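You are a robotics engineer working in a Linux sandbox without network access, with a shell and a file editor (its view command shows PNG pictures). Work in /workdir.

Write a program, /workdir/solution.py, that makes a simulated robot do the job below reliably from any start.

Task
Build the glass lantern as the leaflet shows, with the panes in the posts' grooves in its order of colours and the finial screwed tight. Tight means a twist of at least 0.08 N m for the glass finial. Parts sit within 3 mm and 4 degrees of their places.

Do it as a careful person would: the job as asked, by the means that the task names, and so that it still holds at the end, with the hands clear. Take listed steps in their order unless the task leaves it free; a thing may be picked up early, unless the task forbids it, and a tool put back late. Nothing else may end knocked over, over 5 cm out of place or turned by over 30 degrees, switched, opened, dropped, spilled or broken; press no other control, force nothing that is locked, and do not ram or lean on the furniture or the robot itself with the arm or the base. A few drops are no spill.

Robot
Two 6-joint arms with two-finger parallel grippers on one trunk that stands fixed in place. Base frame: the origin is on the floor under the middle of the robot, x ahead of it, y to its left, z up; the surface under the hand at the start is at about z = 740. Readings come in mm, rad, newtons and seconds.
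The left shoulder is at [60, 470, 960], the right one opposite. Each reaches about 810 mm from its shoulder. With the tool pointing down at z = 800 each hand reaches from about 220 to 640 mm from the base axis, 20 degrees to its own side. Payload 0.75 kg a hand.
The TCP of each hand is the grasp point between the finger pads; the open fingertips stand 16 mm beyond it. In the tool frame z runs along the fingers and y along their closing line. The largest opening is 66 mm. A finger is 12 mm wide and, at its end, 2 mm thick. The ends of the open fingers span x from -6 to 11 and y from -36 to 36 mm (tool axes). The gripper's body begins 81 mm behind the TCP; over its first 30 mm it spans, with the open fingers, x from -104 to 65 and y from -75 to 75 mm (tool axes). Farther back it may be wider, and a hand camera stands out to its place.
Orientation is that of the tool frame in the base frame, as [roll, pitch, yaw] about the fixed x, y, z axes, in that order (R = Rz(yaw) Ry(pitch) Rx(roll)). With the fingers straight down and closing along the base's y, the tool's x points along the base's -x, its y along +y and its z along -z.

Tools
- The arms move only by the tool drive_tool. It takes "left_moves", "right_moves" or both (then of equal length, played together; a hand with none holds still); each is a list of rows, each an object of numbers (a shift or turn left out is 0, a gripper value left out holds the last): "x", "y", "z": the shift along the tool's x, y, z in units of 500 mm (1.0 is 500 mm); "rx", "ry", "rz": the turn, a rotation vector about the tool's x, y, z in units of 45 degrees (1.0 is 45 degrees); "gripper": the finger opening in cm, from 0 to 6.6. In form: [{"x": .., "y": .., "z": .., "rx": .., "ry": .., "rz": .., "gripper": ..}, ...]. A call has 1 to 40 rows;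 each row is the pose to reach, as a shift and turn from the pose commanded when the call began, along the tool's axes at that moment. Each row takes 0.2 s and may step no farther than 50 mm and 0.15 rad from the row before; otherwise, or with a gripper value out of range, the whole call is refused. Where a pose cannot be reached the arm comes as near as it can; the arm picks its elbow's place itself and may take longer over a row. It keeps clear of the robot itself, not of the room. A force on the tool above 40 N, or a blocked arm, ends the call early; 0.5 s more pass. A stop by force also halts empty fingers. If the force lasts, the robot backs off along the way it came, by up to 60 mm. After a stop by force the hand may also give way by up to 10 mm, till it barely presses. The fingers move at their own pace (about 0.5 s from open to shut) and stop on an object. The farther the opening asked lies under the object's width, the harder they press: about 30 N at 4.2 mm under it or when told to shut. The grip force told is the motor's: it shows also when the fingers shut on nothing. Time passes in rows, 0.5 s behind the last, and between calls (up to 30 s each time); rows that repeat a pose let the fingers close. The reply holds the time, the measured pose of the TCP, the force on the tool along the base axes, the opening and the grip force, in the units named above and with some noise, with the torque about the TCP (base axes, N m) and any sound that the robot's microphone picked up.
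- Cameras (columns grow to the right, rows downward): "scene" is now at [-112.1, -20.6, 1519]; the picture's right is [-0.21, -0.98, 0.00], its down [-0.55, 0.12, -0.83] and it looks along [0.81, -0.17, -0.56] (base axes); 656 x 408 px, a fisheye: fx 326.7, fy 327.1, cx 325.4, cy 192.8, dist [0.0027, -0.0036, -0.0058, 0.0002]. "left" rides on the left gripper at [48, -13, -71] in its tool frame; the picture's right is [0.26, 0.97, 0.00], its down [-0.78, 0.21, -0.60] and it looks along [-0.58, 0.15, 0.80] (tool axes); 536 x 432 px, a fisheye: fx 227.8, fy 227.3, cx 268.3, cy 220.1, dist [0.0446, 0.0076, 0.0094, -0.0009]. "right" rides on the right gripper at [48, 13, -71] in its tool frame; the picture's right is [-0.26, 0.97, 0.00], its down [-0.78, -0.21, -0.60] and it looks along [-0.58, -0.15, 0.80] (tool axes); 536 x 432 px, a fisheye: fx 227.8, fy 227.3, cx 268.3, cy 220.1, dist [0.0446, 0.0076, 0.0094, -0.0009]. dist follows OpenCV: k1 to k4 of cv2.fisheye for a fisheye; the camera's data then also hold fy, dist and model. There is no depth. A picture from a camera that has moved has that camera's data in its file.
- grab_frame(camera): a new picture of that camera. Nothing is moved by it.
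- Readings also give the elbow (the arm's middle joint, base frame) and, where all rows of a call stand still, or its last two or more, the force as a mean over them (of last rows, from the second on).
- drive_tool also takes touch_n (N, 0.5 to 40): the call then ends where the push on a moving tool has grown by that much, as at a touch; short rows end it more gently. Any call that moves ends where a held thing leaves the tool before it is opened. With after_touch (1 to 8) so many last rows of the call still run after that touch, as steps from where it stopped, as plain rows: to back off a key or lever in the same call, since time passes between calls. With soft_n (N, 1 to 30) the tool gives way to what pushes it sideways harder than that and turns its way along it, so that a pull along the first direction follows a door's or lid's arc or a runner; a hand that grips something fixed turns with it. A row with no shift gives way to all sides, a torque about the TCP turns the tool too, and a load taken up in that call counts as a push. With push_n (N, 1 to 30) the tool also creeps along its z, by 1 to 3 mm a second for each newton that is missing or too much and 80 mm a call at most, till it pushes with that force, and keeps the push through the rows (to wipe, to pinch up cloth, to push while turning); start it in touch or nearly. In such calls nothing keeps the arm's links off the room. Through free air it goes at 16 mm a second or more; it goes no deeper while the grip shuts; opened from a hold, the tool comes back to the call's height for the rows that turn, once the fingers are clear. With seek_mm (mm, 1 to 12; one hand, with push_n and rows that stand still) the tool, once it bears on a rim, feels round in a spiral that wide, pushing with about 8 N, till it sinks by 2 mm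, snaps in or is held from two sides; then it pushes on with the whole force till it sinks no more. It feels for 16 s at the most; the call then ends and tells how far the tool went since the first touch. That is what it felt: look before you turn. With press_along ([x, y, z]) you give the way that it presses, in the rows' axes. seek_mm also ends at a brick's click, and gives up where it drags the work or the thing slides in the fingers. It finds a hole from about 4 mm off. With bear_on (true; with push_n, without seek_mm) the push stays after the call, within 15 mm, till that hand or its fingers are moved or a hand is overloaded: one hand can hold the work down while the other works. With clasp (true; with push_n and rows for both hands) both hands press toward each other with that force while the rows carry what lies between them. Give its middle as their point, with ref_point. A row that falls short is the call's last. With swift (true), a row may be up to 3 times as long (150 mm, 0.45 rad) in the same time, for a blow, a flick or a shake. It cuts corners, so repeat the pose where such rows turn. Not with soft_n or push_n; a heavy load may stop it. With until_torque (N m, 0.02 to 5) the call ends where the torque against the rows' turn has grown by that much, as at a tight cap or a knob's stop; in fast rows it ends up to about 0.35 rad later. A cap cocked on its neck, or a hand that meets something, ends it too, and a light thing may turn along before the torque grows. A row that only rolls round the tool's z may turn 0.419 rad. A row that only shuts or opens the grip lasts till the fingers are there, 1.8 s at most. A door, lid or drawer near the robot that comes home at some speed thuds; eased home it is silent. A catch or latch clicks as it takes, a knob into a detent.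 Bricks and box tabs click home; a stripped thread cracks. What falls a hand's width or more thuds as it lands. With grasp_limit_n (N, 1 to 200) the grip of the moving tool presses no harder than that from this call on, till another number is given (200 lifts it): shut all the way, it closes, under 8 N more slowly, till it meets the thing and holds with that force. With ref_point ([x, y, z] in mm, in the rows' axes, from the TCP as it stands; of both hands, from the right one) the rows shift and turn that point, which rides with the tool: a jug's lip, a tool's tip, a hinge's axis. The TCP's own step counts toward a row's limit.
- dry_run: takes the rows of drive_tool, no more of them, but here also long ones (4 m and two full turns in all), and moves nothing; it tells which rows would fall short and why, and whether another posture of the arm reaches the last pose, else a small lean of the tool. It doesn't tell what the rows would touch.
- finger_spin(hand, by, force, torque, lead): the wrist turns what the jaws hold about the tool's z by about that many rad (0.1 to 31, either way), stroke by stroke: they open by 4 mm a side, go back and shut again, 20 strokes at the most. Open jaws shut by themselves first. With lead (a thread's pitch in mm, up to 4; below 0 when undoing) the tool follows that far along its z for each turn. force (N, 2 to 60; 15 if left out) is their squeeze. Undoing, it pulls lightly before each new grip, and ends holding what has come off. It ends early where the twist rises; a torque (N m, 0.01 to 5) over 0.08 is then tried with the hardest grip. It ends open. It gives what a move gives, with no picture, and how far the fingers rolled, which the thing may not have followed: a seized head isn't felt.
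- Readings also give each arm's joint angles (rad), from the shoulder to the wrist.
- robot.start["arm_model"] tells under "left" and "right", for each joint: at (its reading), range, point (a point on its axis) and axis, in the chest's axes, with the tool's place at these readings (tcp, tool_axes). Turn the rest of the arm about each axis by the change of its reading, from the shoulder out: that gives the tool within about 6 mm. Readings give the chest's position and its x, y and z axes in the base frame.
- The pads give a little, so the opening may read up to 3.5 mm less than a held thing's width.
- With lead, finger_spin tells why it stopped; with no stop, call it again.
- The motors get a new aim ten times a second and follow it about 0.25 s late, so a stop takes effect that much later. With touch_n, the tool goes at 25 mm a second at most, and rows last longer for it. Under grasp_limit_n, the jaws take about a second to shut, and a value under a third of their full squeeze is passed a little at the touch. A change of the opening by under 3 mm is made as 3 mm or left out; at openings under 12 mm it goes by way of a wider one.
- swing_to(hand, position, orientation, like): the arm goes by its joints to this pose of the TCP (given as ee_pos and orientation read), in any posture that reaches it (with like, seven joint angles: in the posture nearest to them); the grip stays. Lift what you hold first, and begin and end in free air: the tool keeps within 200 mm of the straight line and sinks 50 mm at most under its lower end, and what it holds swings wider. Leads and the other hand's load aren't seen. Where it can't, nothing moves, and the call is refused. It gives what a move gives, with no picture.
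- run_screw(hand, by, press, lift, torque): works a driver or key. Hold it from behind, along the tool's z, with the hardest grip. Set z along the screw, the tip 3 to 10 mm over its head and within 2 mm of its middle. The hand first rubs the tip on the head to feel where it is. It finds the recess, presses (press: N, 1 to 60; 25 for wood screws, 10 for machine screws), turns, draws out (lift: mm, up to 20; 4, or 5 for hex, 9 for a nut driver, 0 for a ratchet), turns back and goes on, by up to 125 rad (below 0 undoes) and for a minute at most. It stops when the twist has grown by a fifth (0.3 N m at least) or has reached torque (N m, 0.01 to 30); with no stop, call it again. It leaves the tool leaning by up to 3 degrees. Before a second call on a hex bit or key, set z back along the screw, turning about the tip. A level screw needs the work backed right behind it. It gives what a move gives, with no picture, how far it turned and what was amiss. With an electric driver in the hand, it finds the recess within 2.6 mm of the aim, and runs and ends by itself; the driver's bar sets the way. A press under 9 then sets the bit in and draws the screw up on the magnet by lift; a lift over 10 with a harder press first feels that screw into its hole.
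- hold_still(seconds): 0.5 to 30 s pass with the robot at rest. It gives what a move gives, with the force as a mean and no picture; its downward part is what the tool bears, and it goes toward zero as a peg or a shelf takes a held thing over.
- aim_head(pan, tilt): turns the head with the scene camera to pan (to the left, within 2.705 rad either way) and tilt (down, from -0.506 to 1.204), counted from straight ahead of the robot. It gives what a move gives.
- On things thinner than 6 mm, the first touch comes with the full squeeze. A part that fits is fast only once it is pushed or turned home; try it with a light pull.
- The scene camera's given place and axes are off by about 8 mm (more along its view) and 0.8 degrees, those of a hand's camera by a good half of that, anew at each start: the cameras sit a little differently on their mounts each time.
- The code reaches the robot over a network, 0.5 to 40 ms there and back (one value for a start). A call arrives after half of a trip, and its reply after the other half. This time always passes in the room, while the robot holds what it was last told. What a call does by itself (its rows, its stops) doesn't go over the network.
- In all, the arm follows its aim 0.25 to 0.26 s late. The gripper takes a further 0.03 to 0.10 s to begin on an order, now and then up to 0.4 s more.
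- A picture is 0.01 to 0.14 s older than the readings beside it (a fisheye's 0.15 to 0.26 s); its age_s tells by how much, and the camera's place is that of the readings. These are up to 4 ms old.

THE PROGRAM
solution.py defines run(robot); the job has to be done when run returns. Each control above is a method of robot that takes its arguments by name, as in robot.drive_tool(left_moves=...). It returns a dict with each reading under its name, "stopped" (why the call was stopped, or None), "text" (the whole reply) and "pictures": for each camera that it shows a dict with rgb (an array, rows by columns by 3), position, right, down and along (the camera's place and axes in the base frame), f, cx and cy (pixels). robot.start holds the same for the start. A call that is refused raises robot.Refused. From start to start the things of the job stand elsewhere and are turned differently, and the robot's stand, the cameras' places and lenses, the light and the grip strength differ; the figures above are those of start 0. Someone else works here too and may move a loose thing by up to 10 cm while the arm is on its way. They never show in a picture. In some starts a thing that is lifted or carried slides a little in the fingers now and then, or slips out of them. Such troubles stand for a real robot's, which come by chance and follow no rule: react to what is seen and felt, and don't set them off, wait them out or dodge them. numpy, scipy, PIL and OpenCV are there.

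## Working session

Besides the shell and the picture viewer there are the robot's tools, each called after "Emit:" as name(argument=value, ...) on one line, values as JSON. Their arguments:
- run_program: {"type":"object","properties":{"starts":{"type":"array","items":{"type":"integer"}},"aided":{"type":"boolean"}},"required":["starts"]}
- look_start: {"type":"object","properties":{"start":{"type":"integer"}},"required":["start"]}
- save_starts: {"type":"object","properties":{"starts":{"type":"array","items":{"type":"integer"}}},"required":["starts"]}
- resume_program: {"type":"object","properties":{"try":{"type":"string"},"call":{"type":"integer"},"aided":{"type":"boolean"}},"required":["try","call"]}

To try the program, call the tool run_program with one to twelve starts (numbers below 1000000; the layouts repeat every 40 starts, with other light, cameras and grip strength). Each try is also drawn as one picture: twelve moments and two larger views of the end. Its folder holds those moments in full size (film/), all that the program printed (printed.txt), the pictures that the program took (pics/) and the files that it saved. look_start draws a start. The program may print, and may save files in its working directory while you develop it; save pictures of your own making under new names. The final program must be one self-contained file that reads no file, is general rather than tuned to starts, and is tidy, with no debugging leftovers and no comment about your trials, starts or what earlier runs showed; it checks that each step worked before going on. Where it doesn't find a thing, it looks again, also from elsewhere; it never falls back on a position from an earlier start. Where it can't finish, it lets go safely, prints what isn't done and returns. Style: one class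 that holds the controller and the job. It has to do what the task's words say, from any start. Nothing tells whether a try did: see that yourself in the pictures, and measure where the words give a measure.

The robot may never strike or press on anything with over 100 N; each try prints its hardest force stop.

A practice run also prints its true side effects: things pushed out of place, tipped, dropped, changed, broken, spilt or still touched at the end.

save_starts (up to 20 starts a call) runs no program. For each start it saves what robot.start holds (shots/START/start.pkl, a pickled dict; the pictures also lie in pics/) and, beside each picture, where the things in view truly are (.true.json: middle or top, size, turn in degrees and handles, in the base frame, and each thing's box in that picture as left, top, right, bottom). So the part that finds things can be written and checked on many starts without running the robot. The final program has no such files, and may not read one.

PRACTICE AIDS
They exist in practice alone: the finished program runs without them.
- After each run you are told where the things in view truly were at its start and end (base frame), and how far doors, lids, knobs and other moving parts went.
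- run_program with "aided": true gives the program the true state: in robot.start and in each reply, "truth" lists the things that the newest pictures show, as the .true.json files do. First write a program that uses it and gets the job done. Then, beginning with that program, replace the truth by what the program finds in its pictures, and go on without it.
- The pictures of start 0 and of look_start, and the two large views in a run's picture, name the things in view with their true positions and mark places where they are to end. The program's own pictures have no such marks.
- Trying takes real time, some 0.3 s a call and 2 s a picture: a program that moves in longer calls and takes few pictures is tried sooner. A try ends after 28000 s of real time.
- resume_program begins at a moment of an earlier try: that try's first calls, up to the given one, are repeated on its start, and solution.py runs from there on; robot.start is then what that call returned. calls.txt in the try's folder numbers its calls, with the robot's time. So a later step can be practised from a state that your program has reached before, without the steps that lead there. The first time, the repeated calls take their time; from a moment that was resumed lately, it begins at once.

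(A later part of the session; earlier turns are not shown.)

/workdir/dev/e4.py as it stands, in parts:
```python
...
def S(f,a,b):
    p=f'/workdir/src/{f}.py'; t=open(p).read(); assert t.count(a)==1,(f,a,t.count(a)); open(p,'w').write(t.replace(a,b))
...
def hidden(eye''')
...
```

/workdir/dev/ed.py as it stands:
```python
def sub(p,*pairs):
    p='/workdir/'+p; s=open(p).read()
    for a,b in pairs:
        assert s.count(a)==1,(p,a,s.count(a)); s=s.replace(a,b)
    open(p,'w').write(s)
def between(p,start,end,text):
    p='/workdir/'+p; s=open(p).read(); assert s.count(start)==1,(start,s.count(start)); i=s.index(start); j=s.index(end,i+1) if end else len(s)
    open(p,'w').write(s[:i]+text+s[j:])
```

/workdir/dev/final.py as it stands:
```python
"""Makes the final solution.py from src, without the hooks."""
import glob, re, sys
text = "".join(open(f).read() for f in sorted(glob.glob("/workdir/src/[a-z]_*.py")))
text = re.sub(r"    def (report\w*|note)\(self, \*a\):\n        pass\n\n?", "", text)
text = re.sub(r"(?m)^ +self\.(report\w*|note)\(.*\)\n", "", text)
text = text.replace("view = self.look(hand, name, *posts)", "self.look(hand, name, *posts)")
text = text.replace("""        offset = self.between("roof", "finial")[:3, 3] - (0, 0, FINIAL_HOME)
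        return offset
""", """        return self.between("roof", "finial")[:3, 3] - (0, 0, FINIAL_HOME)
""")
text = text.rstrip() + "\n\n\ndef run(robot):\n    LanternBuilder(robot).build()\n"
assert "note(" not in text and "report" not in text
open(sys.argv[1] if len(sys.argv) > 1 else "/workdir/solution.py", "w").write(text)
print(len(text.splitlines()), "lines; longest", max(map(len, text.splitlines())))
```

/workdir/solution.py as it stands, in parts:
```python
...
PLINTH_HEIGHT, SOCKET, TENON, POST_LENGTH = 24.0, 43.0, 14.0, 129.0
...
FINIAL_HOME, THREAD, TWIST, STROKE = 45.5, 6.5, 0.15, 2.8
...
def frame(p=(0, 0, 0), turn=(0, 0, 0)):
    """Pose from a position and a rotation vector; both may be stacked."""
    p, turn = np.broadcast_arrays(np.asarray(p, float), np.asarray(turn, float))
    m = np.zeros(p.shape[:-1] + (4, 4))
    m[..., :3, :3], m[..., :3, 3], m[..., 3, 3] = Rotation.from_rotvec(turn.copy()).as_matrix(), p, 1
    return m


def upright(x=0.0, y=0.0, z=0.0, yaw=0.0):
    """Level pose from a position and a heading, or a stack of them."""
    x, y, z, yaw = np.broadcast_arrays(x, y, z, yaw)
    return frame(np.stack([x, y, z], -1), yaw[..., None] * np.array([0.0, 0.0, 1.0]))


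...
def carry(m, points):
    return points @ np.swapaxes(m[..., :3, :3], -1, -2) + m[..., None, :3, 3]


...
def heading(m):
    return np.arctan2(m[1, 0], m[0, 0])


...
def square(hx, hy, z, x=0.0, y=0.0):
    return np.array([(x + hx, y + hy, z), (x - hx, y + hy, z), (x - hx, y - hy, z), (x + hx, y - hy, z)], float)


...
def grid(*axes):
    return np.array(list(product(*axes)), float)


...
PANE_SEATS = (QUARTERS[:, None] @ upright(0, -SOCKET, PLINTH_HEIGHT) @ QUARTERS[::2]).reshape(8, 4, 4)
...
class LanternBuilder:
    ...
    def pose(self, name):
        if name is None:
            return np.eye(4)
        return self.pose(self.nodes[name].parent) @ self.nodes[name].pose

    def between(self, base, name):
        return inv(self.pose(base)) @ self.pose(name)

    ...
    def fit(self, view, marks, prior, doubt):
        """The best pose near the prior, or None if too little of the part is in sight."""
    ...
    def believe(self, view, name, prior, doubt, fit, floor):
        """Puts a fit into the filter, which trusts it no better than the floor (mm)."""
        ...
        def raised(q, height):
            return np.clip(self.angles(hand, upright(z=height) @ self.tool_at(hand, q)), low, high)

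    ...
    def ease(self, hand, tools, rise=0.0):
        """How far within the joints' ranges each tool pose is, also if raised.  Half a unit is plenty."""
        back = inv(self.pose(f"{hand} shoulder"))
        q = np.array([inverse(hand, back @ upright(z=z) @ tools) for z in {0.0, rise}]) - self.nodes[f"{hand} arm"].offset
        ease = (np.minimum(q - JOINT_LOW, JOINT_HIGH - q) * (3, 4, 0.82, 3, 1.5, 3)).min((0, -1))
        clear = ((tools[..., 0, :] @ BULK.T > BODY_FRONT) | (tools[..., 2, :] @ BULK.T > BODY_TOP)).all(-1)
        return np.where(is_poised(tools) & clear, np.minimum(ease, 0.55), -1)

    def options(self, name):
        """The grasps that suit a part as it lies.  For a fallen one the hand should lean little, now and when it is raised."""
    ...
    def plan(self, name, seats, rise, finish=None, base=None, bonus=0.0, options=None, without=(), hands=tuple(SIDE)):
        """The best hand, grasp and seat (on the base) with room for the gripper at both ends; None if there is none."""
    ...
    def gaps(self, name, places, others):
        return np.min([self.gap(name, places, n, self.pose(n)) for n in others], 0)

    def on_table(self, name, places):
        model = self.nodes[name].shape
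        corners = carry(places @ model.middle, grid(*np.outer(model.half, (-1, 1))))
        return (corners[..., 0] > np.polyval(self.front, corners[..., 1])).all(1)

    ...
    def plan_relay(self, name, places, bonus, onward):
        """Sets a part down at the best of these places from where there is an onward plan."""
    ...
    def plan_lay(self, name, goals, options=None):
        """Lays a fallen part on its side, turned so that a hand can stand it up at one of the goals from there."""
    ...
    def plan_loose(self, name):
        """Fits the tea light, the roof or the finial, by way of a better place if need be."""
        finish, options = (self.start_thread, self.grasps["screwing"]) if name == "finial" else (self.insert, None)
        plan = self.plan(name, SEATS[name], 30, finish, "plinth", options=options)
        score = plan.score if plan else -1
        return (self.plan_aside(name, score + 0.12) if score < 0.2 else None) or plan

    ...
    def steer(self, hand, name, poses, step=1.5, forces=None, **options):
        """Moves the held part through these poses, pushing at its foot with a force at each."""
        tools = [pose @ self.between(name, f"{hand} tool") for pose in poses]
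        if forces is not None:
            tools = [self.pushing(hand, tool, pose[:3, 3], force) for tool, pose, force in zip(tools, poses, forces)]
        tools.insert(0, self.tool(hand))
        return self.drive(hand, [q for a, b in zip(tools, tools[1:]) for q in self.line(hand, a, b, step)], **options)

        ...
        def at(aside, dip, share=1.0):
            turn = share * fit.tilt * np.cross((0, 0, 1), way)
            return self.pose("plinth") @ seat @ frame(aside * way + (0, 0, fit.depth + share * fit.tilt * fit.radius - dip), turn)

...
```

View /workdir/tmp/slips.png

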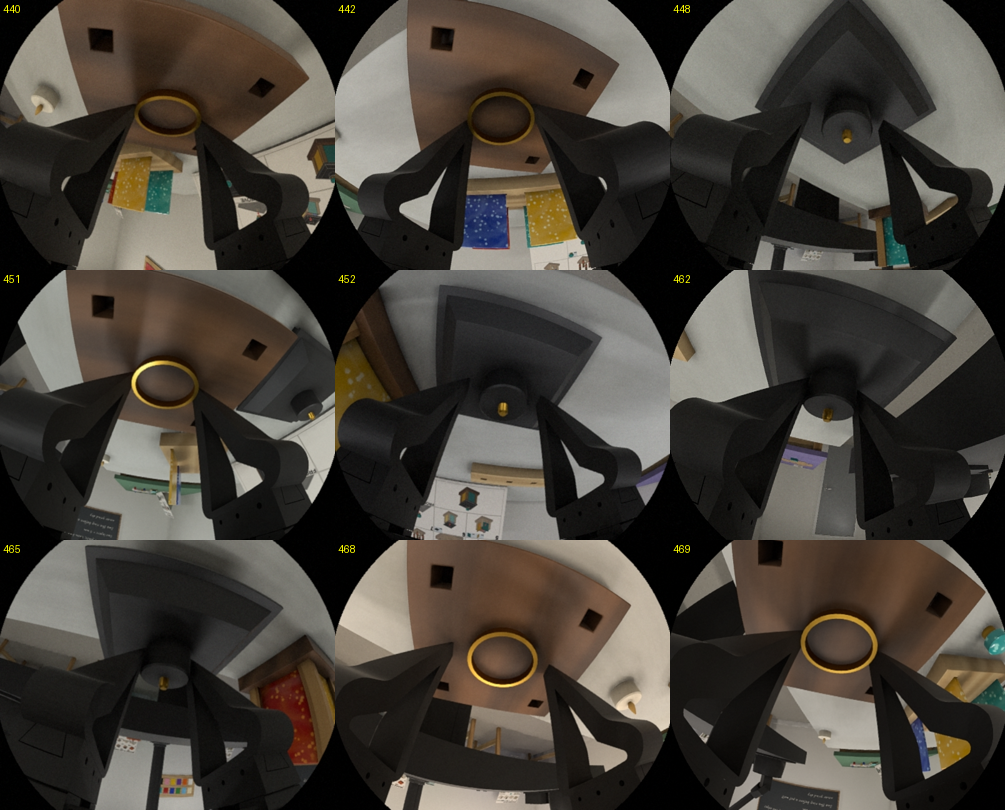

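```bash
cd /workdir; grep -n "believe(" src/*.py dev/x*.py dev/dbg.py; awk 'length>124{print FILENAME":"FNR": "$0}' src/*.py
```

```text
src/c_vision.py:164:    def believe(self, view, name, prior, doubt, fit, floor):
src/c_vision.py:192:            self.believe(view, names[0], prior, doubt, fit, floor)
src/c_vision.py:244:            self.believe(view, tool, prior, doubt, fit, 0.4)
src/a_head.py:244:     section = np.array([(w, w), (g, w), (g, e), (-g, e), (-g, w), (-w, w), (-w, -w), (w, -w), (w, -g), (e, -g), (e, g), (w, g)])
src/a_head.py:296:     """Ways to take a part at this height, with a shift from its middle for each tilt: tool poses in its frame, and costs."""
src/a_head.py:319:     return SimpleNamespace(poses=(places[:, None] @ options.poses).reshape(-1, 4, 4), cost=np.tile(options.cost, len(places)),
src/b_state.py:95:         """Allows for a part having slid by about so much.  In a hand it stays midway between the pads, and square to them."""
src/d_move.py:58:                 need = max(np.linalg.norm(steps[:, :3], axis=1).max() / pace, np.linalg.norm(steps[:, 3:], axis=1).max() / 0.135)
src/e_plan.py:12:         """The grasps that suit a part as it lies.  For a fallen one the hand should lean little, now and when it is raised."""
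src/e_plan.py:18:         cost = np.square((self.pose(name) @ poses)[:, 2, :2]) @ (0.4, 2) + 0.3 * np.square(np.minimum(poses[:, 2, 2], 0) + 1)
src/e_plan.py:74:         sites = np.r_[[self.pose("plinth")], sites[self.on_table("plinth", sites) & (self.gaps("plinth", sites, ["post stand"]) > 18)]]
src/e_plan.py:98:         places = np.r_[[stand], places[self.on_table("pane stand", places) & (self.gaps("pane stand", places, ["post stand"]) > 15)]]
src/e_plan.py:110:         fitting = self.ease("right", sites[:, None, None] @ PANE_SEATS[:, None] @ options.poses, 125).reshape(len(sites), 4, 2, -1)
src/e_plan.py:144:         if not (move or pull) and (plan := self.plan_loose("finial")) and plan.finish == self.set_down and plan.score > 0.25:
src/e_plan.py:160:         x, y, yaw = grid(np.arange(280, 510, step), np.arange(-400, 401, step), np.arange(headings) * 2 * np.pi / headings).T
src/e_plan.py:190:         return (self.plan_relay(name, places[good], (use + bonus)[good], lambda: self.plan(name, self.pose(name)[None], 35, hands=users))
src/e_plan.py:205:         return self.plan_relay(name, places @ upright(yaw=rolls * np.pi / 6), bonus, lambda: self.plan(name, goals, 35, options=options))
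src/f_find.py:102:             if pose is None or hidden(view.pose[:3, 3], carry(view.pose @ pose, square(9, 9, POST_LENGTH)), view.robot, 0).any():
src/g_handle.py:155:             return self.pose("plinth") @ seat @ frame(aside * way + (0, 0, fit.depth + share * fit.tilt * fit.radius - dip), turn)
src/g_handle.py:162:         strokes = [stroke for dip in (1.0, 2.2, 3.4, 4.6) for stroke in ((at(fit.off, dip), 0 * push), (at(fit.on, dip), push))]
src/g_handle.py:171:         self.steer(hand, name, [at(0, min(fit.depth, 6), 0), at(0, fit.depth, 0)], 2.0, [0.5 * down, 2.5 * down], free=False)
src/g_handle.py:204:         self.steer(hand, name, self.pose("plinth") @ seat @ upright(z=(7, 0)), 3, [(0, 0, 0), (0, 0, -2.0)], free=False, touch_n=12)
src/g_handle.py:284:             self.steer(hand, name, [self.pose("roof") @ upright(z=FINIAL_HOME + height, yaw=heading(self.between("roof", name)))],
src/h_job.py:32:         self.note("PLAN", plan.name, plan.finish.__name__, plan.hand, plan.score, np.arccos(np.clip(-plan.grasp[2, 2], -1, 1)), plan.seat[:3, 3])
```

```bash
cd /workdir; cp -r src tmp/src_038; cd dev; python - <<'E'
from e4 import *
S(C,'def believe(self, view, name, prior, doubt, fit, floor)','def believe(self, view, name, doubt, fit, floor)')
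S(C,'self.believe(view, names[0], prior, doubt, fit, floor)','self.believe(view, names[0], doubt, fit, floor)')
S(C,'self.believe(view, tool, prior, doubt, fit, 0.4)','self.believe(view, tool, doubt, fit, 0.4)')
S(A,'(-g, w), (-w, w), (-w, -w), (w, -w), (w, -g)','(-g, w), (-w, w), (-w, -w),\n                        (w, -w), (w, -g)')
S(A,'"""Ways to take a part at this height, with a shift from its middle for each tilt: tool poses in its frame, and costs."""',
    '"""Ways to take a part at this height, shifted from its middle for each tilt: tool poses in its frame, and costs."""')
S(A,'''.reshape(-1, 4, 4), cost=np.tile(options.cost, len(places)),
                           width=options.width''','''.reshape(-1, 4, 4),
                           cost=np.tile(options.cost, len(places)), width=options.width''')
S(B,'"""Allows for a part having slid by about so much.  In a hand it stays midway between the pads, and square to them."""',
    '"""Allows for a part having slid by about so much.  In a hand it stays midway between the pads, square to them."""')
S(D,'''                need = max(np.linalg.norm(steps[:, :3], axis=1).max() / pace, np.linalg.norm(steps[:, 3:], axis=1).max() / 0.135)
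''','''                need = (np.linalg.norm(steps.reshape(-1, 2, 3), axis=2) / (pace, 0.135)).max()
''')
S(E,'"""The grasps that suit a part as it lies.  For a fallen one the hand should lean little, now and when it is raised."""',
    '"""The grasps that suit a part as it lies.  For a fallen one the hand should lean little, now and once it stands."""')
S(E,'''        cost = np.square((self.pose(name) @ poses)[:, 2, :2]) @ (0.4, 2) + 0.3 * np.square(np.minimum(poses[:, 2, 2], 0) + 1)
''','''        cost = np.square((self.pose(name) @ poses)[:, 2, :2]) @ (0.4, 2)
        cost += 0.3 * np.square(np.minimum(poses[:, 2, 2], 0) + 1)
''')
S(E,'''        sites = np.r_[[self.pose("plinth")], sites[self.on_table("plinth", sites) & (self.gaps("plinth", sites, ["post stand"]) > 18)]]
''','''        free = self.on_table("plinth", sites) & (self.gaps("plinth", sites, ["post stand"]) > 18)
        sites = np.r_[[self.pose("plinth")], sites[free]]
''')
S(E,'''        places = np.r_[[stand], places[self.on_table("pane stand", places) & (self.gaps("pane stand", places, ["post stand"]) > 15)]]
''','''        free = self.on_table("pane stand", places) & (self.gaps("pane stand", places, ["post stand"]) > 15)
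        places = np.r_[[stand], places[free]]
''')
S(E,'''        fitting = self.ease("right", sites[:, None, None] @ PANE_SEATS[:, None] @ options.poses, 125).reshape(len(sites), 4, 2, -1)
''','''        tools = sites[:, None, None] @ PANE_SEATS[:, None] @ options.poses
        fitting = self.ease("right", tools, 125).reshape(len(sites), 4, 2, -1)
''')
S(E,'''        if not (move or pull) and (plan := self.plan_loose("finial")) and plan.finish == self.set_down and plan.score > 0.25:
            plans.append(plan)
''','''        finial = None if move or pull else self.plan_loose("finial")
        if finial and finial.finish == self.set_down and finial.score > 0.25:
            plans.append(finial)
''')
S(E,'''        x, y, yaw = grid(np.arange(280, 510, step), np.arange(-400, 401, step), np.arange(headings) * 2 * np.pi / headings).T
''','''        turns = np.arange(headings) * 2 * np.pi / headings
        x, y, yaw = grid(np.arange(280, 510, step), np.arange(-400, 401, step), turns).T
''')
S(E,'''        return (self.plan_relay(name, places[good], (use + bonus)[good], lambda: self.plan(name, self.pose(name)[None], 35, hands=users))
                or self.plan_lay(name, places[good]))
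''','''        plan = self.plan_relay(name, places[good], (use + bonus)[good],
                               lambda: self.plan(name, self.pose(name)[None], 35, hands=users))
        return plan or self.plan_lay(name, places[good])
''')
S(E,'''        return self.plan_relay(name, places @ upright(yaw=rolls * np.pi / 6), bonus, lambda: self.plan(name, goals, 35, options=options))
''','''        places = places @ upright(yaw=rolls * np.pi / 6)
        return self.plan_relay(name, places, bonus, lambda: self.plan(name, goals, 35, options=options))
''')
S(F,'''            if pose is None or hidden(view.pose[:3, 3], carry(view.pose @ pose, square(9, 9, POST_LENGTH)), view.robot, 0).any():
''','''            if pose is None or hidden(view.pose[:3, 3], carry(view.pose @ pose, top), view.robot, 0).any():
''')
S(F,'''        kept, notches = node.pose, node.notches
''','''        kept, notches, top = node.pose, node.notches, square(9, 9, POST_LENGTH)
''')
S(G,'''            return self.pose("plinth") @ seat @ frame(aside * way + (0, 0, fit.depth + share * fit.tilt * fit.radius - dip), turn)
''','''            height = fit.depth + share * fit.tilt * fit.radius - dip
            return self.pose("plinth") @ seat @ frame(aside * way + (0, 0, height), turn)
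''')
S(G,'''        strokes = [stroke for dip in (1.0, 2.2, 3.4, 4.6) for stroke in ((at(fit.off, dip), 0 * push), (at(fit.on, dip), push))]
''','''        strokes = [stroke for dip in (1.0, 2.2, 3.4, 4.6)
                   for stroke in ((at(fit.off, dip), 0 * push), (at(fit.on, dip), push))]
''')
S(G,'''        self.steer(hand, name, [at(0, min(fit.depth, 6), 0), at(0, fit.depth, 0)], 2.0, [0.5 * down, 2.5 * down], free=False)
''','''        poses = [at(0, min(fit.depth, 6), 0), at(0, fit.depth, 0)]
        self.steer(hand, name, poses, 2.0, [0.5 * down, 2.5 * down], free=False)
''')
S(G,'''        self.steer(hand, name, self.pose("plinth") @ seat @ upright(z=(7, 0)), 3, [(0, 0, 0), (0, 0, -2.0)], free=False, touch_n=12)
''','''        poses = self.pose("plinth") @ seat @ upright(z=(7, 0))
        self.steer(hand, name, poses, 3, [(0, 0, 0), (0, 0, -2.0)], free=False, touch_n=12)
''')
S(G,'''            self.steer(hand, name, [self.pose("roof") @ upright(z=FINIAL_HOME + height, yaw=heading(self.between("roof", name)))],
                       step, **options)
''','''            pose = self.pose("roof") @ upright(z=FINIAL_HOME + height, yaw=heading(self.between("roof", name)))
            self.steer(hand, name, [pose], step, **options)
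''')
S(H,'except (Setback, self.robot.Refused) as trouble:','except (Setback, self.robot.Refused, np.linalg.LinAlgError) as trouble:')
E
cd ..; python dev/final.py; diff tmp/final_038.py solution.py | grep '^>' ; python -c "import solution"
```

```text
1838 lines; longest 124
>     section = np.array([(w, w), (g, w), (g, e), (-g, e), (-g, w), (-w, w), (-w, -w),
>                         (w, -w), (w, -g), (e, -g), (e, g), (w, g)])
>     """Ways to take a part at this height, shifted from its middle for each tilt: tool poses in its frame, and costs."""
>     return SimpleNamespace(poses=(places[:, None] @ options.poses).reshape(-1, 4, 4),
>                            cost=np.tile(options.cost, len(places)), width=options.width, opening=options.opening)
>         """Allows for a part having slid by about so much.  In a hand it stays midway between the pads, square to them."""
>     def believe(self, view, name, doubt, fit, floor):
>             self.believe(view, names[0], doubt, fit, floor)
>             self.believe(view, tool, doubt, fit, 0.4)
>                 need = (np.linalg.norm(steps.reshape(-1, 2, 3), axis=2) / (pace, 0.135)).max()
>         """The grasps that suit a part as it lies.  For a fallen one the hand should lean little, now and once it stands."""
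>         cost = np.square((self.pose(name) @ poses)[:, 2, :2]) @ (0.4, 2)
>         cost += 0.3 * np.square(np.minimum(poses[:, 2, 2], 0) + 1)
>         free = self.on_table("plinth", sites) & (self.gaps("plinth", sites, ["post stand"]) > 18)
>         sites = np.r_[[self.pose("plinth")], sites[free]]
>         free = self.on_table("pane stand", places) & (self.gaps("pane stand", places, ["post stand"]) > 15)
>         places = np.r_[[stand], places[free]]
>         tools = sites[:, None, None] @ PANE_SEATS[:, None] @ options.poses
>         fitting = self.ease("right", tools, 125).reshape(len(sites), 4, 2, -1)
>         finial = None if move or pull else self.plan_loose("finial")
>         if finial and finial.finish == self.set_down and finial.score > 0.25:
>             plans.append(finial)
>         turns = np.arange(headings) * 2 * np.pi / headings
>         x, y, yaw = grid(np.arange(280, 510, step), np.arange(-400, 401, step), turns).T
>         plan = self.plan_relay(name, places[good], (use + bonus)[good],
>                                lambda: self.plan(name, self.pose(name)[None], 35, hands=users))
>         return plan or self.plan_lay(name, places[good])
>         places = places @ upright(yaw=rolls * np.pi / 6)
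>         return self.plan_relay(name, places, bonus, lambda: self.plan(name, goals, 35, options=options))
>         kept, notches, top = node.pose, node.notches, square(9, 9, POST_LENGTH)
>             if pose is None or hidden(view.pose[:3, 3], carry(view.pose @ pose, top), view.robot, 0).any():
>             height = fit.depth + share * fit.tilt * fit.radius - dip
>             return self.pose("plinth") @ seat @ frame(aside * way + (0, 0, height), turn)
>         strokes = [stroke for dip in (1.0, 2.2, 3.4, 4.6)
>                    for stroke in ((at(fit.off, dip), 0 * push), (at(fit.on, dip), push))]
>         poses = [at(0, min(fit.depth, 6), 0), at(0, fit.depth, 0)]
>         self.steer(hand, name, poses, 2.0, [0.5 * down, 2.5 * down], free=False)
>         poses = self.pose("plinth") @ seat @ upright(z=(7, 0))
>         self.steer(hand, name, poses, 3, [(0, 0, 0), (0, 0, -2.0)], free=False, touch_n=12)
>             pose = self.pose("roof") @ upright(z=FINIAL_HOME + height, yaw=heading(self.between("roof", name)))
>             self.steer(hand, name, [pose], step, **options)
>             except (Setback, self.robot.Refused, np.linalg.LinAlgError) as trouble:
```

```bash
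cd /workdir; cp solution.py tmp/final_041.py
```

```text
(no output)
```

Emit:
run_program(starts=[476,477,478,479,1482,1494,1496,1498,1506,1509,1511,1502])

```text
start 476: the program ran to its end; ended at 660 s after 365 calls; force stops 0; side effects: none; picture: runs/041_start476/film.png
truly, at the start (base frame, mm): lantern plinth middle [322.0, 35.0, 755.0], turned -87.0 degrees; grooved corner post middle [522.0, 373.0, 812.0], turned -78.0 degrees; grooved corner post middle [533.0, 319.0, 812.0], turned -78.0 degrees; grooved corner post middle [544.0, 265.0, 812.0], turned 12.0 degrees; grooved corner post middle [555.0, 212.0, 812.0], turned -168.0 degrees; teal lantern pane middle [415.0, -128.0, 802.0], turned -50.0 degrees; yellow lantern pane middle [353.0, -179.0, 802.0], turned -50.0 degrees; red lantern pane middle [484.0, -216.0, 802.0], turned -50.0 degrees; blue lantern pane middle [425.0, -265.0, 802.0], turned -50.0 degrees; battery tea light middle [447.0, 30.0, 759.0], turned 127.0 degrees; lantern roof middle [348.0, 218.0, 765.0], turned 6.0 degrees; glass finial middle [269.0, -79.0, 754.0], turned -98.0 degrees; pane stand middle [419.0, -198.0, 753.0], turned -50.0 degrees; post stand middle [538.0, 292.0, 751.0], turned -78.0 degrees
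truly, at the end (base frame, mm): lantern plinth middle [315.0, 27.0, 755.0], turned -78.0 degrees; grooved corner post middle [348.0, 78.0, 814.0], turned -168.0 degrees; grooved corner post middle [264.0, 61.0, 814.0], turned -77.0 degrees; grooved corner post middle [282.0, -24.0, 814.0], turned 12.0 degrees; grooved corner post middle [366.0, -6.0, 814.0], turned 102.0 degrees; teal lantern pane middle [413.0, -130.0, 802.0], turned -50.0 degrees; yellow lantern pane middle [243.0, -126.0, 742.0], turned -54.0 degrees; red lantern pane middle [273.0, 18.0, 820.0], turned -79.0 degrees; blue lantern pane middle [325.0, -16.0, 820.0], turned 12.0 degrees; battery tea light middle [315.0, 27.0, 783.0], turned 121.0 degrees; lantern roof middle [348.0, 218.0, 765.0], turned 6.0 degrees; glass finial middle [377.0, 349.0, 754.0], turned -79.0 degrees; pane stand middle [418.0, -199.0, 753.0], turned -50.0 degrees; post stand middle [536.0, 293.0, 751.0], turned -79.0 degrees
Setback: the yellow pane does not go in
Setback: the pane 2 is not seen where it should be
Setback: the pane 2 is not seen where it should be
Setback: the pane 2 is not seen where it should be
Setback: the pane 2 is not seen where it should be
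Setback: the pane 2 is not seen where it should be
Not done: pane 1, pane 2, roof, finial

start 477: the program ran to its end; ended at 676 s after 381 calls; force stops 0; side effects: none; picture: runs/041_start477/film.png
truly, at the start (base frame, mm): lantern plinth middle [573.0, -20.0, 755.0], turned 179.0 degrees; grooved corner post middle [490.0, 321.0, 812.0], turned -88.0 degrees; grooved corner post middle [491.0, 266.0, 812.0], turned -88.0 degrees; grooved corner post middle [493.0, 211.0, 812.0], turned 2.0 degrees; grooved corner post middle [494.0, 156.0, 812.0], turned -178.0 degrees; teal lantern pane middle [380.0, -148.0, 802.0], turned -69.0 degrees; yellow lantern pane middle [305.0, -176.0, 802.0], turned -69.0 degrees; red lantern pane middle [417.0, -254.0, 802.0], turned -69.0 degrees; blue lantern pane middle [345.0, -281.0, 802.0], turned -69.0 degrees; battery tea light middle [401.0, 15.0, 759.0], turned -80.0 degrees; lantern roof middle [319.0, 222.0, 765.0], turned -155.0 degrees; glass finial middle [556.0, -171.0, 754.0], turned -109.0 degrees; post stand middle [492.0, 238.0, 751.0], turned -88.0 degrees; pane stand middle [361.0, -215.0, 753.0], turned -69.0 degrees
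truly, at the end (base frame, mm): lantern plinth middle [294.0, -12.0, 755.0], turned 99.0 degrees; grooved corner post middle [245.0, 24.0, 814.0], turned -81.0 degrees; grooved corner post middle [259.0, -61.0, 814.0], turned 8.0 degrees; grooved corner post middle [344.0, -47.0, 814.0], turned 99.0 degrees; teal lantern pane middle [252.0, -18.0, 820.0], turned -81.0 degrees; yellow lantern pane middle [302.0, -54.0, 820.0], turned 9.0 degrees; lantern roof middle [295.0, -11.0, 896.0], turned -171.0 degrees; glass finial middle [295.0, -11.0, 929.0], turned 77.0 degrees; pane stand middle [361.0, -215.0, 753.0], turned -69.0 degrees; post stand middle [490.0, 240.0, 751.0], turned -89.0 degrees
The lantern is built.

start 478: the program ran to its end; ended at 689 s after 402 calls; force stops 0; side effects: none; picture: runs/041_start478/film.png
truly, at the start (base frame, mm): lantern plinth middle [377.0, 156.0, 755.0], turned 105.0 degrees; grooved corner post middle [559.0, 391.0, 812.0], turned -90.0 degrees; grooved corner post middle [558.0, 336.0, 812.0], turned -90.0 degrees; grooved corner post middle [558.0, 281.0, 812.0], turned 0.0 degrees; grooved corner post middle [557.0, 226.0, 812.0], turned 180.0 degrees; teal lantern pane middle [544.0, -69.0, 802.0], turned -116.0 degrees; yellow lantern pane middle [472.0, -34.0, 802.0], turned -116.0 degrees; red lantern pane middle [491.0, -168.0, 802.0], turned -116.0 degrees; blue lantern pane middle [423.0, -134.0, 802.0], turned -116.0 degrees; battery tea light middle [637.0, -218.0, 759.0], turned 99.0 degrees; lantern roof middle [395.0, 351.0, 765.0], turned -76.0 degrees; glass finial middle [499.0, 154.0, 754.0], turned -49.0 degrees
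truly, at the end (base frame, mm): lantern plinth middle [357.0, 24.0, 755.0], turned 100.0 degrees; grooved corner post middle [308.0, 59.0, 814.0], turned -82.0 degrees; grooved corner post middle [322.0, -26.0, 814.0], turned 9.0 degrees; grooved corner post middle [406.0, -12.0, 815.0], turned 99.0 degrees; teal lantern pane middle [363.0, -19.0, 820.0], turned -171.0 degrees; blue lantern pane middle [315.0, 16.0, 820.0], turned -81.0 degrees; lantern roof middle [357.0, 23.0, 896.0], turned -82.0 degrees; glass finial middle [357.0, 23.0, 929.0], turned 72.0 degrees; post stand middle [556.0, 309.0, 751.0], turned -90.0 degrees
The lantern is built.

start 479: the program ran to its end; ended at 744 s after 439 calls; force stops 0; side effects: none; picture: runs/041_start479/film.png
truly, at the start (base frame, mm): lantern plinth middle [376.0, -60.0, 755.0], turned -95.0 degrees; grooved corner post middle [556.0, 195.0, 812.0], turned -68.0 degrees; grooved corner post middle [577.0, 144.0, 812.0], turned -68.0 degrees; grooved corner post middle [598.0, 93.0, 812.0], turned 22.0 degrees; grooved corner post middle [619.0, 42.0, 812.0], turned -158.0 degrees; teal lantern pane middle [582.0, -164.0, 802.0], turned -90.0 degrees; yellow lantern pane middle [502.0, -164.0, 802.0], turned -90.0 degrees; red lantern pane middle [578.0, -276.0, 802.0], turned -90.0 degrees; blue lantern pane middle [502.0, -276.0, 802.0], turned -90.0 degrees; battery tea light middle [402.0, -190.0, 759.0], turned 64.0 degrees; lantern roof middle [424.0, 236.0, 765.0], turned 13.0 degrees; glass finial middle [671.0, -79.0, 754.0], turned -158.0 degrees; post stand middle [588.0, 119.0, 751.0], turned -68.0 degrees
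truly, at the end (base frame, mm): lantern plinth middle [361.0, -58.0, 755.0], turned -108.0 degrees; grooved corner post middle [307.0, -85.0, 814.0], turned -19.0 degrees; grooved corner post middle [388.0, -112.0, 815.0], turned 71.0 degrees; grooved corner post middle [334.0, -4.0, 814.0], turned -110.0 degrees; yellow lantern pane middle [321.0, -44.0, 820.0], turned -109.0 degrees; red lantern pane middle [347.0, -98.0, 820.0], turned -19.0 degrees; lantern roof middle [362.0, -58.0, 896.0], turned 70.0 degrees; glass finial middle [362.0, -58.0, 929.0], turned 32.0 degrees
Setback: the grooves of post 3 face another way
The lantern is built.

start 1482: the program ran to its end; ended at 881 s after 504 calls; force stops 0; side effects: none; picture: runs/041_start1482/film.png
truly, at the start (base frame, mm): lantern plinth middle [377.0, 79.0, 755.0], turned -120.0 degrees; grooved corner post middle [515.0, 436.0, 812.0], turned -83.0 degrees; grooved corner post middle [522.0, 382.0, 812.0], turned -83.0 degrees; grooved corner post middle [529.0, 327.0, 812.0], turned 7.0 degrees; grooved corner post middle [536.0, 273.0, 812.0], turned -173.0 degrees; teal lantern pane middle [639.0, 17.0, 802.0], turned -99.0 degrees; yellow lantern pane middle [560.0, 29.0, 802.0], turned -99.0 degrees; red lantern pane middle [619.0, -93.0, 802.0], turned -99.0 degrees; blue lantern pane middle [543.0, -82.0, 802.0], turned -99.0 degrees; battery tea light middle [346.0, -50.0, 759.0], turned 67.0 degrees; lantern roof middle [402.0, 363.0, 765.0], turned -89.0 degrees; glass finial middle [706.0, -188.0, 754.0], turned -139.0 degrees; pane stand middle [590.0, -32.0, 753.0], turned -99.0 degrees; post stand middle [526.0, 355.0, 751.0], turned -83.0 degrees
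truly, at the end (base frame, mm): lantern plinth middle [384.0, -58.0, 755.0], turned -90.0 degrees; grooved corner post middle [341.0, -15.0, 814.0], turned -91.0 degrees; grooved corner post middle [427.0, -15.0, 814.0], turned -180.0 degrees; grooved corner post middle [341.0, -101.0, 814.0], turned -1.0 degrees; grooved corner post middle [427.0, -101.0, 814.0], turned 90.0 degrees; yellow lantern pane middle [341.0, -58.0, 820.0], turned -90.0 degrees; red lantern pane middle [384.0, -101.0, 820.0], turned 179.0 degrees; lantern roof middle [384.0, -57.0, 896.0], turned -90.0 degrees; glass finial middle [384.0, -57.0, 929.0], turned 65.0 degrees; post stand middle [524.0, 355.0, 751.0], turned -83.0 degrees
Setback: stopped in row 4 (right hand): the held thing left the tool; the commanded pose is now the measured one
The lantern is built.

start 1494: the program ran to its end; ended at 715 s after 398 calls; force stops 0; side effects: none; picture: runs/041_start1494/film.png
truly, at the start (base frame, mm): lantern plinth middle [386.0, 87.0, 755.0], turned 81.0 degrees; grooved corner post middle [547.0, 337.0, 812.0], turned -83.0 degrees; grooved corner post middle [554.0, 283.0, 812.0], turned -83.0 degrees; grooved corner post middle [561.0, 228.0, 812.0], turned 7.0 degrees; grooved corner post middle [569.0, 174.0, 812.0], turned -173.0 degrees; teal lantern pane middle [565.0, -100.0, 802.0], turned -101.0 degrees; yellow lantern pane middle [487.0, -84.0, 802.0], turned -101.0 degrees; red lantern pane middle [540.0, -209.0, 802.0], turned -101.0 degrees; blue lantern pane middle [465.0, -194.0, 802.0], turned -101.0 degrees; battery tea light middle [647.0, -191.0, 759.0], turned 44.0 degrees; lantern roof middle [392.0, 324.0, 765.0], turned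 -44.0 degrees; glass finial middle [395.0, -78.0, 754.0], turned -9.0 degrees
truly, at the end (base frame, mm): lantern plinth middle [344.0, -48.0, 755.0], turned 91.0 degrees; grooved corner post middle [387.0, -5.0, 814.0], turned -180.0 degrees; grooved corner post middle [301.0, -5.0, 814.0], turned -90.0 degrees; grooved corner post middle [302.0, -91.0, 814.0], turned -1.0 degrees; grooved corner post middle [388.0, -91.0, 814.0], turned 89.0 degrees; yellow lantern pane middle [302.0, -48.0, 820.0], turned -90.0 degrees; red lantern pane middle [344.0, -91.0, 820.0], turned 180.0 degrees; lantern roof middle [344.0, -48.0, 896.0], turned -1.0 degrees; glass finial middle [344.0, -48.0, 929.0], turned 84.0 degrees
Setback: the tea light is not seen where it should be
The lantern is built.

start 1496: the program ran to its end; ended at 779 s after 440 calls; force stops 0; side effects: none; picture: runs/041_start1496/film.png
truly, at the start (base frame, mm): lantern plinth middle [365.0, -19.0, 755.0], turned 89.0 degrees; grooved corner post middle [627.0, 301.0, 812.0], turned -116.0 degrees; grooved corner post middle [603.0, 252.0, 812.0], turned -116.0 degrees; grooved corner post middle [579.0, 202.0, 812.0], turned -26.0 degrees; grooved corner post middle [554.0, 153.0, 812.0], turned 154.0 degrees; teal lantern pane middle [579.0, -122.0, 802.0], turned -85.0 degrees; yellow lantern pane middle [499.0, -128.0, 802.0], turned -85.0 degrees; red lantern pane middle [585.0, -234.0, 802.0], turned -85.0 degrees; blue lantern pane middle [508.0, -240.0, 802.0], turned -85.0 degrees; battery tea light middle [667.0, -189.0, 759.0], turned 117.0 degrees; lantern roof middle [386.0, 251.0, 765.0], turned -108.0 degrees; glass finial middle [637.0, 24.0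, 754.0], turned -80.0 degrees; pane stand middle [542.0, -181.0, 753.0], turned -85.0 degrees; post stand middle [591.0, 227.0, 751.0], turned -116.0 degrees
truly, at the end (base frame, mm): lantern plinth middle [360.0, 30.0, 755.0], turned 100.0 degrees; grooved corner post middle [311.0, 66.0, 814.0], turned -82.0 degrees; grooved corner post middle [325.0, -19.0, 814.0], turned 9.0 degrees; grooved corner post middle [410.0, -5.0, 814.0], turned 98.0 degrees; teal lantern pane middle [318.0, 24.0, 820.0], turned -81.0 degrees; yellow lantern pane middle [367.0, -12.0, 820.0], turned -171.0 degrees; lantern roof middle [360.0, 30.0, 896.0], turned -82.0 degrees; glass finial middle [360.0, 30.0, 929.0], turned 36.0 degrees
Setback: the roof is not seen where it should be
The lantern is built.

start 1498: the program ran to its end; ended at 1019 s after 419 calls; force stops 0; side effects: none; picture: runs/041_start1498/film.png
truly, at the start (base frame, mm): lantern plinth middle [484.0, 50.0, 755.0], turned -92.0 degrees; grooved corner post middle [529.0, 334.0, 812.0], turned -109.0 degrees; grooved corner post middle [511.0, 282.0, 812.0], turned -109.0 degrees; grooved corner post middle [493.0, 229.0, 812.0], turned -19.0 degrees; grooved corner post middle [476.0, 177.0, 812.0], turned 161.0 degrees; teal lantern pane middle [685.0, -182.0, 802.0], turned -96.0 degrees; yellow lantern pane middle [605.0, -173.0, 802.0], turned -96.0 degrees; red lantern pane middle [669.0, -293.0, 802.0], turned -96.0 degrees; blue lantern pane middle [593.0, -285.0, 802.0], turned -96.0 degrees; battery tea light middle [434.0, -290.0, 759.0], turned 55.0 degrees; lantern roof middle [638.0, 48.0, 765.0], turned 82.0 degrees; glass finial middle [379.0, -29.0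, 754.0], turned -109.0 degrees; post stand middle [502.0, 256.0, 751.0], turned -109.0 degrees; pane stand middle [637.0, -233.0, 753.0], turned -96.0 degrees
truly, at the end (base frame, mm): lantern plinth middle [408.0, -76.0, 755.0], turned -89.0 degrees; grooved corner post middle [517.0, 304.0, 823.0], turned 72.0 degrees; grooved corner post middle [508.0, 274.0, 813.0], turned -109.0 degrees; grooved corner post middle [493.0, 229.0, 812.0], turned -19.0 degrees; grooved corner post middle [476.0, 177.0, 812.0], turned 161.0 degrees; teal lantern pane middle [630.0, -338.0, 802.0], turned -94.0 degrees; yellow lantern pane middle [550.0, -333.0, 802.0], turned -94.0 degrees; red lantern pane middle [620.0, -450.0, 802.0], turned -94.0 degrees; blue lantern pane middle [542.0, -447.0, 802.0], turned -94.0 degrees; battery tea light middle [409.0, -75.0, 783.0], turned 45.0 degrees; lantern roof middle [638.0, 48.0, 765.0], turned 82.0 degrees; glass finial middle [376.0, -404.0, 754.0], turned -86.0 degrees; post stand middle [502.0, 255.0, 751.0], turned -109.0 degrees
Setback: the post 3 is not seen where it should be
Setback: the post 3 does not go in
Setback: the post 3 does not go in
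Setback: the post 3 does not go in
Setback: the post 3 does not go in
Setback: the post 3 does not go in
Not done: post 0, post 1, post 2, post 3, pane 0, pane 1, pane 2, pane 3, roof, finial

start 1506: the program ran to its end; ended at 773 s after 434 calls; force stops 0; side effects: none; picture: runs/041_start1506/film.png
truly, at the start (base frame, mm): lantern plinth middle [379.0, -94.0, 755.0], turned -69.0 degrees; grooved corner post middle [603.0, 333.0, 812.0], turned -87.0 degrees; grooved corner post middle [606.0, 278.0, 812.0], turned -87.0 degrees; grooved corner post middle [609.0, 224.0, 812.0], turned 3.0 degrees; grooved corner post middle [611.0, 169.0, 812.0], turned -177.0 degrees; teal lantern pane middle [602.0, -178.0, 802.0], turned -89.0 degrees; yellow lantern pane middle [522.0, -180.0, 802.0], turned -89.0 degrees; red lantern pane middle [602.0, -290.0, 802.0], turned -89.0 degrees; blue lantern pane middle [525.0, -292.0, 802.0], turned -89.0 degrees; battery tea light middle [439.0, -259.0, 759.0], turned -156.0 degrees; lantern roof middle [413.0, 130.0, 765.0], turned 53.0 degrees; glass finial middle [618.0, -58.0, 754.0], turned -95.0 degrees; pane stand middle [562.0, -235.0, 753.0], turned -89.0 degrees
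truly, at the end (base frame, mm): lantern plinth middle [360.0, -60.0, 755.0], turned -90.0 degrees; grooved corner post middle [318.0, -17.0, 815.0], turned -92.0 degrees; grooved corner post middle [317.0, -103.0, 814.0], turned -2.0 degrees; grooved corner post middle [403.0, -104.0, 815.0], turned 89.0 degrees; yellow lantern pane middle [317.0, -60.0, 820.0], turned -91.0 degrees; red lantern pane middle [359.0, -103.0, 820.0], turned 179.0 degrees; lantern roof middle [360.0, -61.0, 897.0], turned 88.0 degrees; glass finial middle [360.0, -61.0, 929.0], turned 113.0 degrees
The lantern is built.

start 1509: the program ran to its end; ended at 839 s after 482 calls; force stops 0; side effects: none; picture: runs/041_start1509/film.png
truly, at the start (base frame, mm): lantern plinth middle [383.0, 64.0, 755.0], turned -108.0 degrees; grooved corner post middle [588.0, 374.0, 812.0], turned -81.0 degrees; grooved corner post middle [597.0, 320.0, 812.0], turned -81.0 degrees; grooved corner post middle [606.0, 266.0, 812.0], turned 9.0 degrees; grooved corner post middle [615.0, 211.0, 812.0], turned -171.0 degrees; teal lantern pane middle [595.0, -34.0, 802.0], turned -91.0 degrees; yellow lantern pane middle [515.0, -33.0, 802.0], turned -91.0 degrees; red lantern pane middle [590.0, -146.0, 802.0], turned -91.0 degrees; blue lantern pane middle [514.0, -145.0, 802.0], turned -91.0 degrees; battery tea light middle [437.0, -173.0, 759.0], turned 58.0 degrees; lantern roof middle [395.0, 338.0, 765.0], turned 55.0 degrees; glass finial middle [547.0, 58.0, 754.0], turned 126.0 degrees; post stand middle [602.0, 293.0, 751.0], turned -81.0 degrees
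truly, at the end (base frame, mm): lantern plinth middle [363.0, -53.0, 755.0], turned -89.0 degrees; grooved corner post middle [319.0, -11.0, 815.0], turned -91.0 degrees; grooved corner post middle [320.0, -97.0, 814.0], turned -1.0 degrees; grooved corner post middle [406.0, -96.0, 814.0], turned 90.0 degrees; yellow lantern pane middle [320.0, -54.0, 820.0], turned -90.0 degrees; red lantern pane middle [363.0, -96.0, 820.0], turned 0.0 degrees; lantern roof middle [363.0, -54.0, 896.0], turned 90.0 degrees; glass finial middle [363.0, -54.0, 929.0], turned 154.0 degrees
The lantern is built.

start 1511: the program ran to its end; ended at 781 s after 436 calls; force stops 0; side effects: none; picture: runs/041_start1511/film.png
truly, at the start (base frame, mm): lantern plinth middle [338.0, 235.0, 755.0], turned 168.0 degrees; grooved corner post middle [506.0, 483.0, 812.0], turned -99.0 degrees; grooved corner post middle [497.0, 428.0, 812.0], turned -99.0 degrees; grooved corner post middle [489.0, 374.0, 812.0], turned -9.0 degrees; grooved corner post middle [480.0, 320.0, 812.0], turned 171.0 degrees; teal lantern pane middle [449.0, -58.0, 802.0], turned -98.0 degrees; yellow lantern pane middle [370.0, -47.0, 802.0], turned -98.0 degrees; red lantern pane middle [431.0, -168.0, 802.0], turned -98.0 degrees; blue lantern pane middle [355.0, -158.0, 802.0], turned -98.0 degrees; battery tea light middle [526.0, 150.0, 759.0], turned 59.0 degrees; lantern roof middle [316.0, 447.0, 765.0], turned 92.0 degrees; glass finial middle [545.0, -163.0, 754.0], turned -150.0 degrees; pane stand middle [401.0, -108.0, 753.0], turned -98.0 degrees; post stand middle [493.0, 401.0, 751.0], turned -99.0 degrees; lantern leaflet middle [713.0, 66.0, 873.0], turned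 -89.0 degrees
truly, at the end (base frame, mm): lantern plinth middle [285.0, -29.0, 755.0], turned 179.0 degrees; grooved corner post middle [242.0, 15.0, 814.0], turned -92.0 degrees; grooved corner post middle [327.0, -72.0, 814.0], turned 88.0 degrees; grooved corner post middle [241.0, -71.0, 814.0], turned -2.0 degrees; yellow lantern pane middle [241.0, -28.0, 820.0], turned -91.0 degrees; red lantern pane middle [283.0, -72.0, 820.0], turned 178.0 degrees; lantern roof middle [284.0, -28.0, 896.0], turned -92.0 degrees; glass finial middle [284.0, -28.0, 929.0], turned 95.0 degrees; post stand middle [492.0, 401.0, 751.0], turned -99.0 degrees
Setback: stopped in row 9 (left hand): the held thing left the tool; the commanded pose is now the measured one
The lantern is built.

start 1502: the program ran to its end; ended at 735 s after 426 calls; force stops 0; side effects: none; picture: runs/041_start1502/film.png
truly, at the start (base frame, mm): lantern plinth middle [451.0, 57.0, 755.0], turned -43.0 degrees; grooved corner post middle [526.0, 363.0, 812.0], turned -98.0 degrees; grooved corner post middle [518.0, 309.0, 812.0], turned -98.0 degrees; grooved corner post middle [510.0, 254.0, 812.0], turned -8.0 degrees; grooved corner post middle [502.0, 200.0, 812.0], turned 172.0 degrees; teal lantern pane middle [460.0, -157.0, 802.0], turned -97.0 degrees; yellow lantern pane middle [380.0, -148.0, 802.0], turned -97.0 degrees; red lantern pane middle [443.0, -268.0, 802.0], turned -97.0 degrees; blue lantern pane middle [367.0, -259.0, 802.0], turned -97.0 degrees; battery tea light middle [298.0, -291.0, 759.0], turned 86.0 degrees; lantern roof middle [364.0, 301.0, 765.0], turned 87.0 degrees; glass finial middle [561.0, -142.0, 754.0], turned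 -62.0 degrees; pane stand middle [412.0, -208.0, 753.0], turned -97.0 degrees; post stand middle [514.0, 281.0, 751.0], turned -98.0 degrees; lantern leaflet middle [746.0, 61.0, 873.0], turned -88.0 degrees
truly, at the end (base frame, mm): lantern plinth middle [315.0, -20.0, 755.0], turned -70.0 degrees; grooved corner post middle [260.0, 7.0, 814.0], turned -71.0 degrees; grooved corner post middle [341.0, 35.0, 814.0], turned -162.0 degrees; grooved corner post middle [288.0, -74.0, 815.0], turned 19.0 degrees; grooved corner post middle [369.0, -46.0, 815.0], turned 108.0 degrees; teal lantern pane middle [274.0, -33.0, 820.0], turned -71.0 degrees; yellow lantern pane middle [328.0, -60.0, 821.0], turned -160.0 degrees; lantern roof middle [314.0, -19.0, 897.0], turned 108.0 degrees; glass finial middle [314.0, -19.0, 929.0], turned 120.0 degrees; pane stand middle [411.0, -209.0, 753.0], turned -96.0 degrees; post stand middle [514.0, 281.0, 751.0], turned -98.0 degrees
The lantern is built.
```

```bash
cd /workdir; cat dev/montage.py | head -30; ls runs/041_start476/pics | grep png | grep -n scene; ls runs/041_start476/pics | grep png | tail -70 | tr '\n' ' '; echo; ls runs/041_start1498/pics | grep png | grep scene | tr '\n' ' '
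```

```text
import sys, cv2, numpy as np
def montage(ims, cols, out, scale=1.0):
    h=max(i.shape[0] for i in ims); w=max(i.shape[1] for i in ims)
    rows=(len(ims)+cols-1)//cols
    M=np.zeros((rows*h,cols*w,3),np.uint8)
    for k,i in enumerate(ims):
        M[k//cols*h:k//cols*h+i.shape[0],k%cols*w:k%cols*w+i.shape[1]]=i
    if scale!=1: M=cv2.resize(M,None,fx=scale,fy=scale,interpolation=cv2.INTER_CUBIC if scale>1 else cv2.INTER_AREA)
    cv2.imwrite(out,M)
if __name__=='__main__':
    out=sys.argv[1]; cols=int(sys.argv[2]); sc=float(sys.argv[3])
    montage([cv2.imread(f) for f in sys.argv[4:]],cols,out,sc)
3:000_scene.png
4:005_scene.png
140:364_scene.png
144:372_scene.png
148:380_scene.png
152:388_scene.png
156:396_scene.png
241_right.png 243_right.png 246_right.png 248_right.png 250_right.png 252_right.png 257_right.png 259_right.png 261_right.png 263_right.png 266_right.png 269_right.png 271_right.png 273_right.png 275_right.png 277_right.png 279_right.png 282_right.png 286_right.png 288_right.png 290_right.png 292_right.png 294_right.png 298_right.png 300_right.png 302_right.png 304_right.png 306_right.png 308_right.png 311_right.png 313_right.png 317_right.png 319_right.png 321_right.png 324_right.png 326_right.png 328_right.png 331_right.png 333_right.png 335_right.png 338_right.png 340_right.png 342_right.png 346_right.png 348_right.png 351_right.png 353_right.png 355_right.png 357_right.png 364_scene.png 365_left.png 366_right.png 368_right.png 372_scene.png 373_left.png 374_right.png 376_right.png 380_scene.png 381_left.png 382_right.png 384_right.png 388_scene.png 389_left.png 390_right.png 392_right.png 396_scene.png 397_left.png 398_right.png 400_right.png 402_right.png 
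000_scene.png 005_scene.png 146_scene.png 213_scene.png 277_scene.png 340_scene.png 402_scene.png 
```

```bash
cd /workdir/runs/041_start476/pics; python ../../../dev/montage.py /workdir/tmp/m.png 5 0.6 $(for n in 286 288 290 292 294 298 300 302 304 306 308 311 313 317 319 321 324 326 328 331 333 335 338 340 342 346 348 351 355 357; do echo ${n}_right.png; done); sed -n 280,365p ../calls.txt | awk '{printf "%s %s %s; ", $1,$2,substr($4,1,5)}'
```

```text
280 469.2 grab_; 281 474.4 drive; 282 474.4 grab_; 283 479.0 drive; 284 479.0 grab_; 285 483.4 drive; 286 483.4 grab_; 287 487.5 drive; 288 487.5 grab_; 289 491.5 drive; 290 492.9 drive; 291 493.0 grab_; 292 495.2 drive; 293 495.2 grab_; 294 501.3 drive; 295 501.3 grab_; 296 506.1 drive; 297 506.2 grab_; 298 510.7 drive; 299 510.8 grab_; 300 514.9 drive; 301 514.9 grab_; 302 519.6 drive; 303 523.9 drive; 304 525.7 drive; 305 525.7 grab_; 306 528.1 drive; 307 528.1 grab_; 308 534.0 drive; 309 534.0 grab_; 310 539.4 drive; 311 539.4 grab_; 312 544.3 drive; 313 544.4 grab_; 314 548.5 drive; 315 548.5 grab_; 316 552.2 drive; 317 556.6 drive; 318 557.7 drive; 319 559.3 drive; 320 565.7 drive; 321 565.7 grab_; 322 566.0 grab_; 323 566.2 grab_; 324 572.9 drive; 325 572.9 grab_; 326 574.5 drive; 327 576.1 drive; 328 582.5 drive; 329 582.5 grab_; 330 582.8 grab_; 331 583.0 grab_; 332 589.7 drive; 333 589.7 grab_; 334 591.3 drive; 335 592.9 drive; 336 599.3 drive; 337 599.3 grab_; 338 599.6 grab_; 339 599.8 grab_; 340 606.5 drive; 341 606.5 grab_; 342 608.1 drive; 343 609.7 drive; 344 616.1 drive; 345 616.1 grab_; 346 616.4 grab_; 347 616.7 grab_; 348 623.3 drive; 349 623.3 grab_; 350 624.9 drive; 351 626.5 drive; 352 632.9 drive; 353 632.9 grab_; 354 633.2 grab_; 355 633.4 grab_; 356 640.1 drive; 357 640.1 grab_; 358 644.2 drive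; 359 644.2 grab_; 360 648.0 drive; 361 649.3 drive; 362 651.3 drive; 363 652.7 drive; 364 654.2 drive; 365 659.8 drive; 
```

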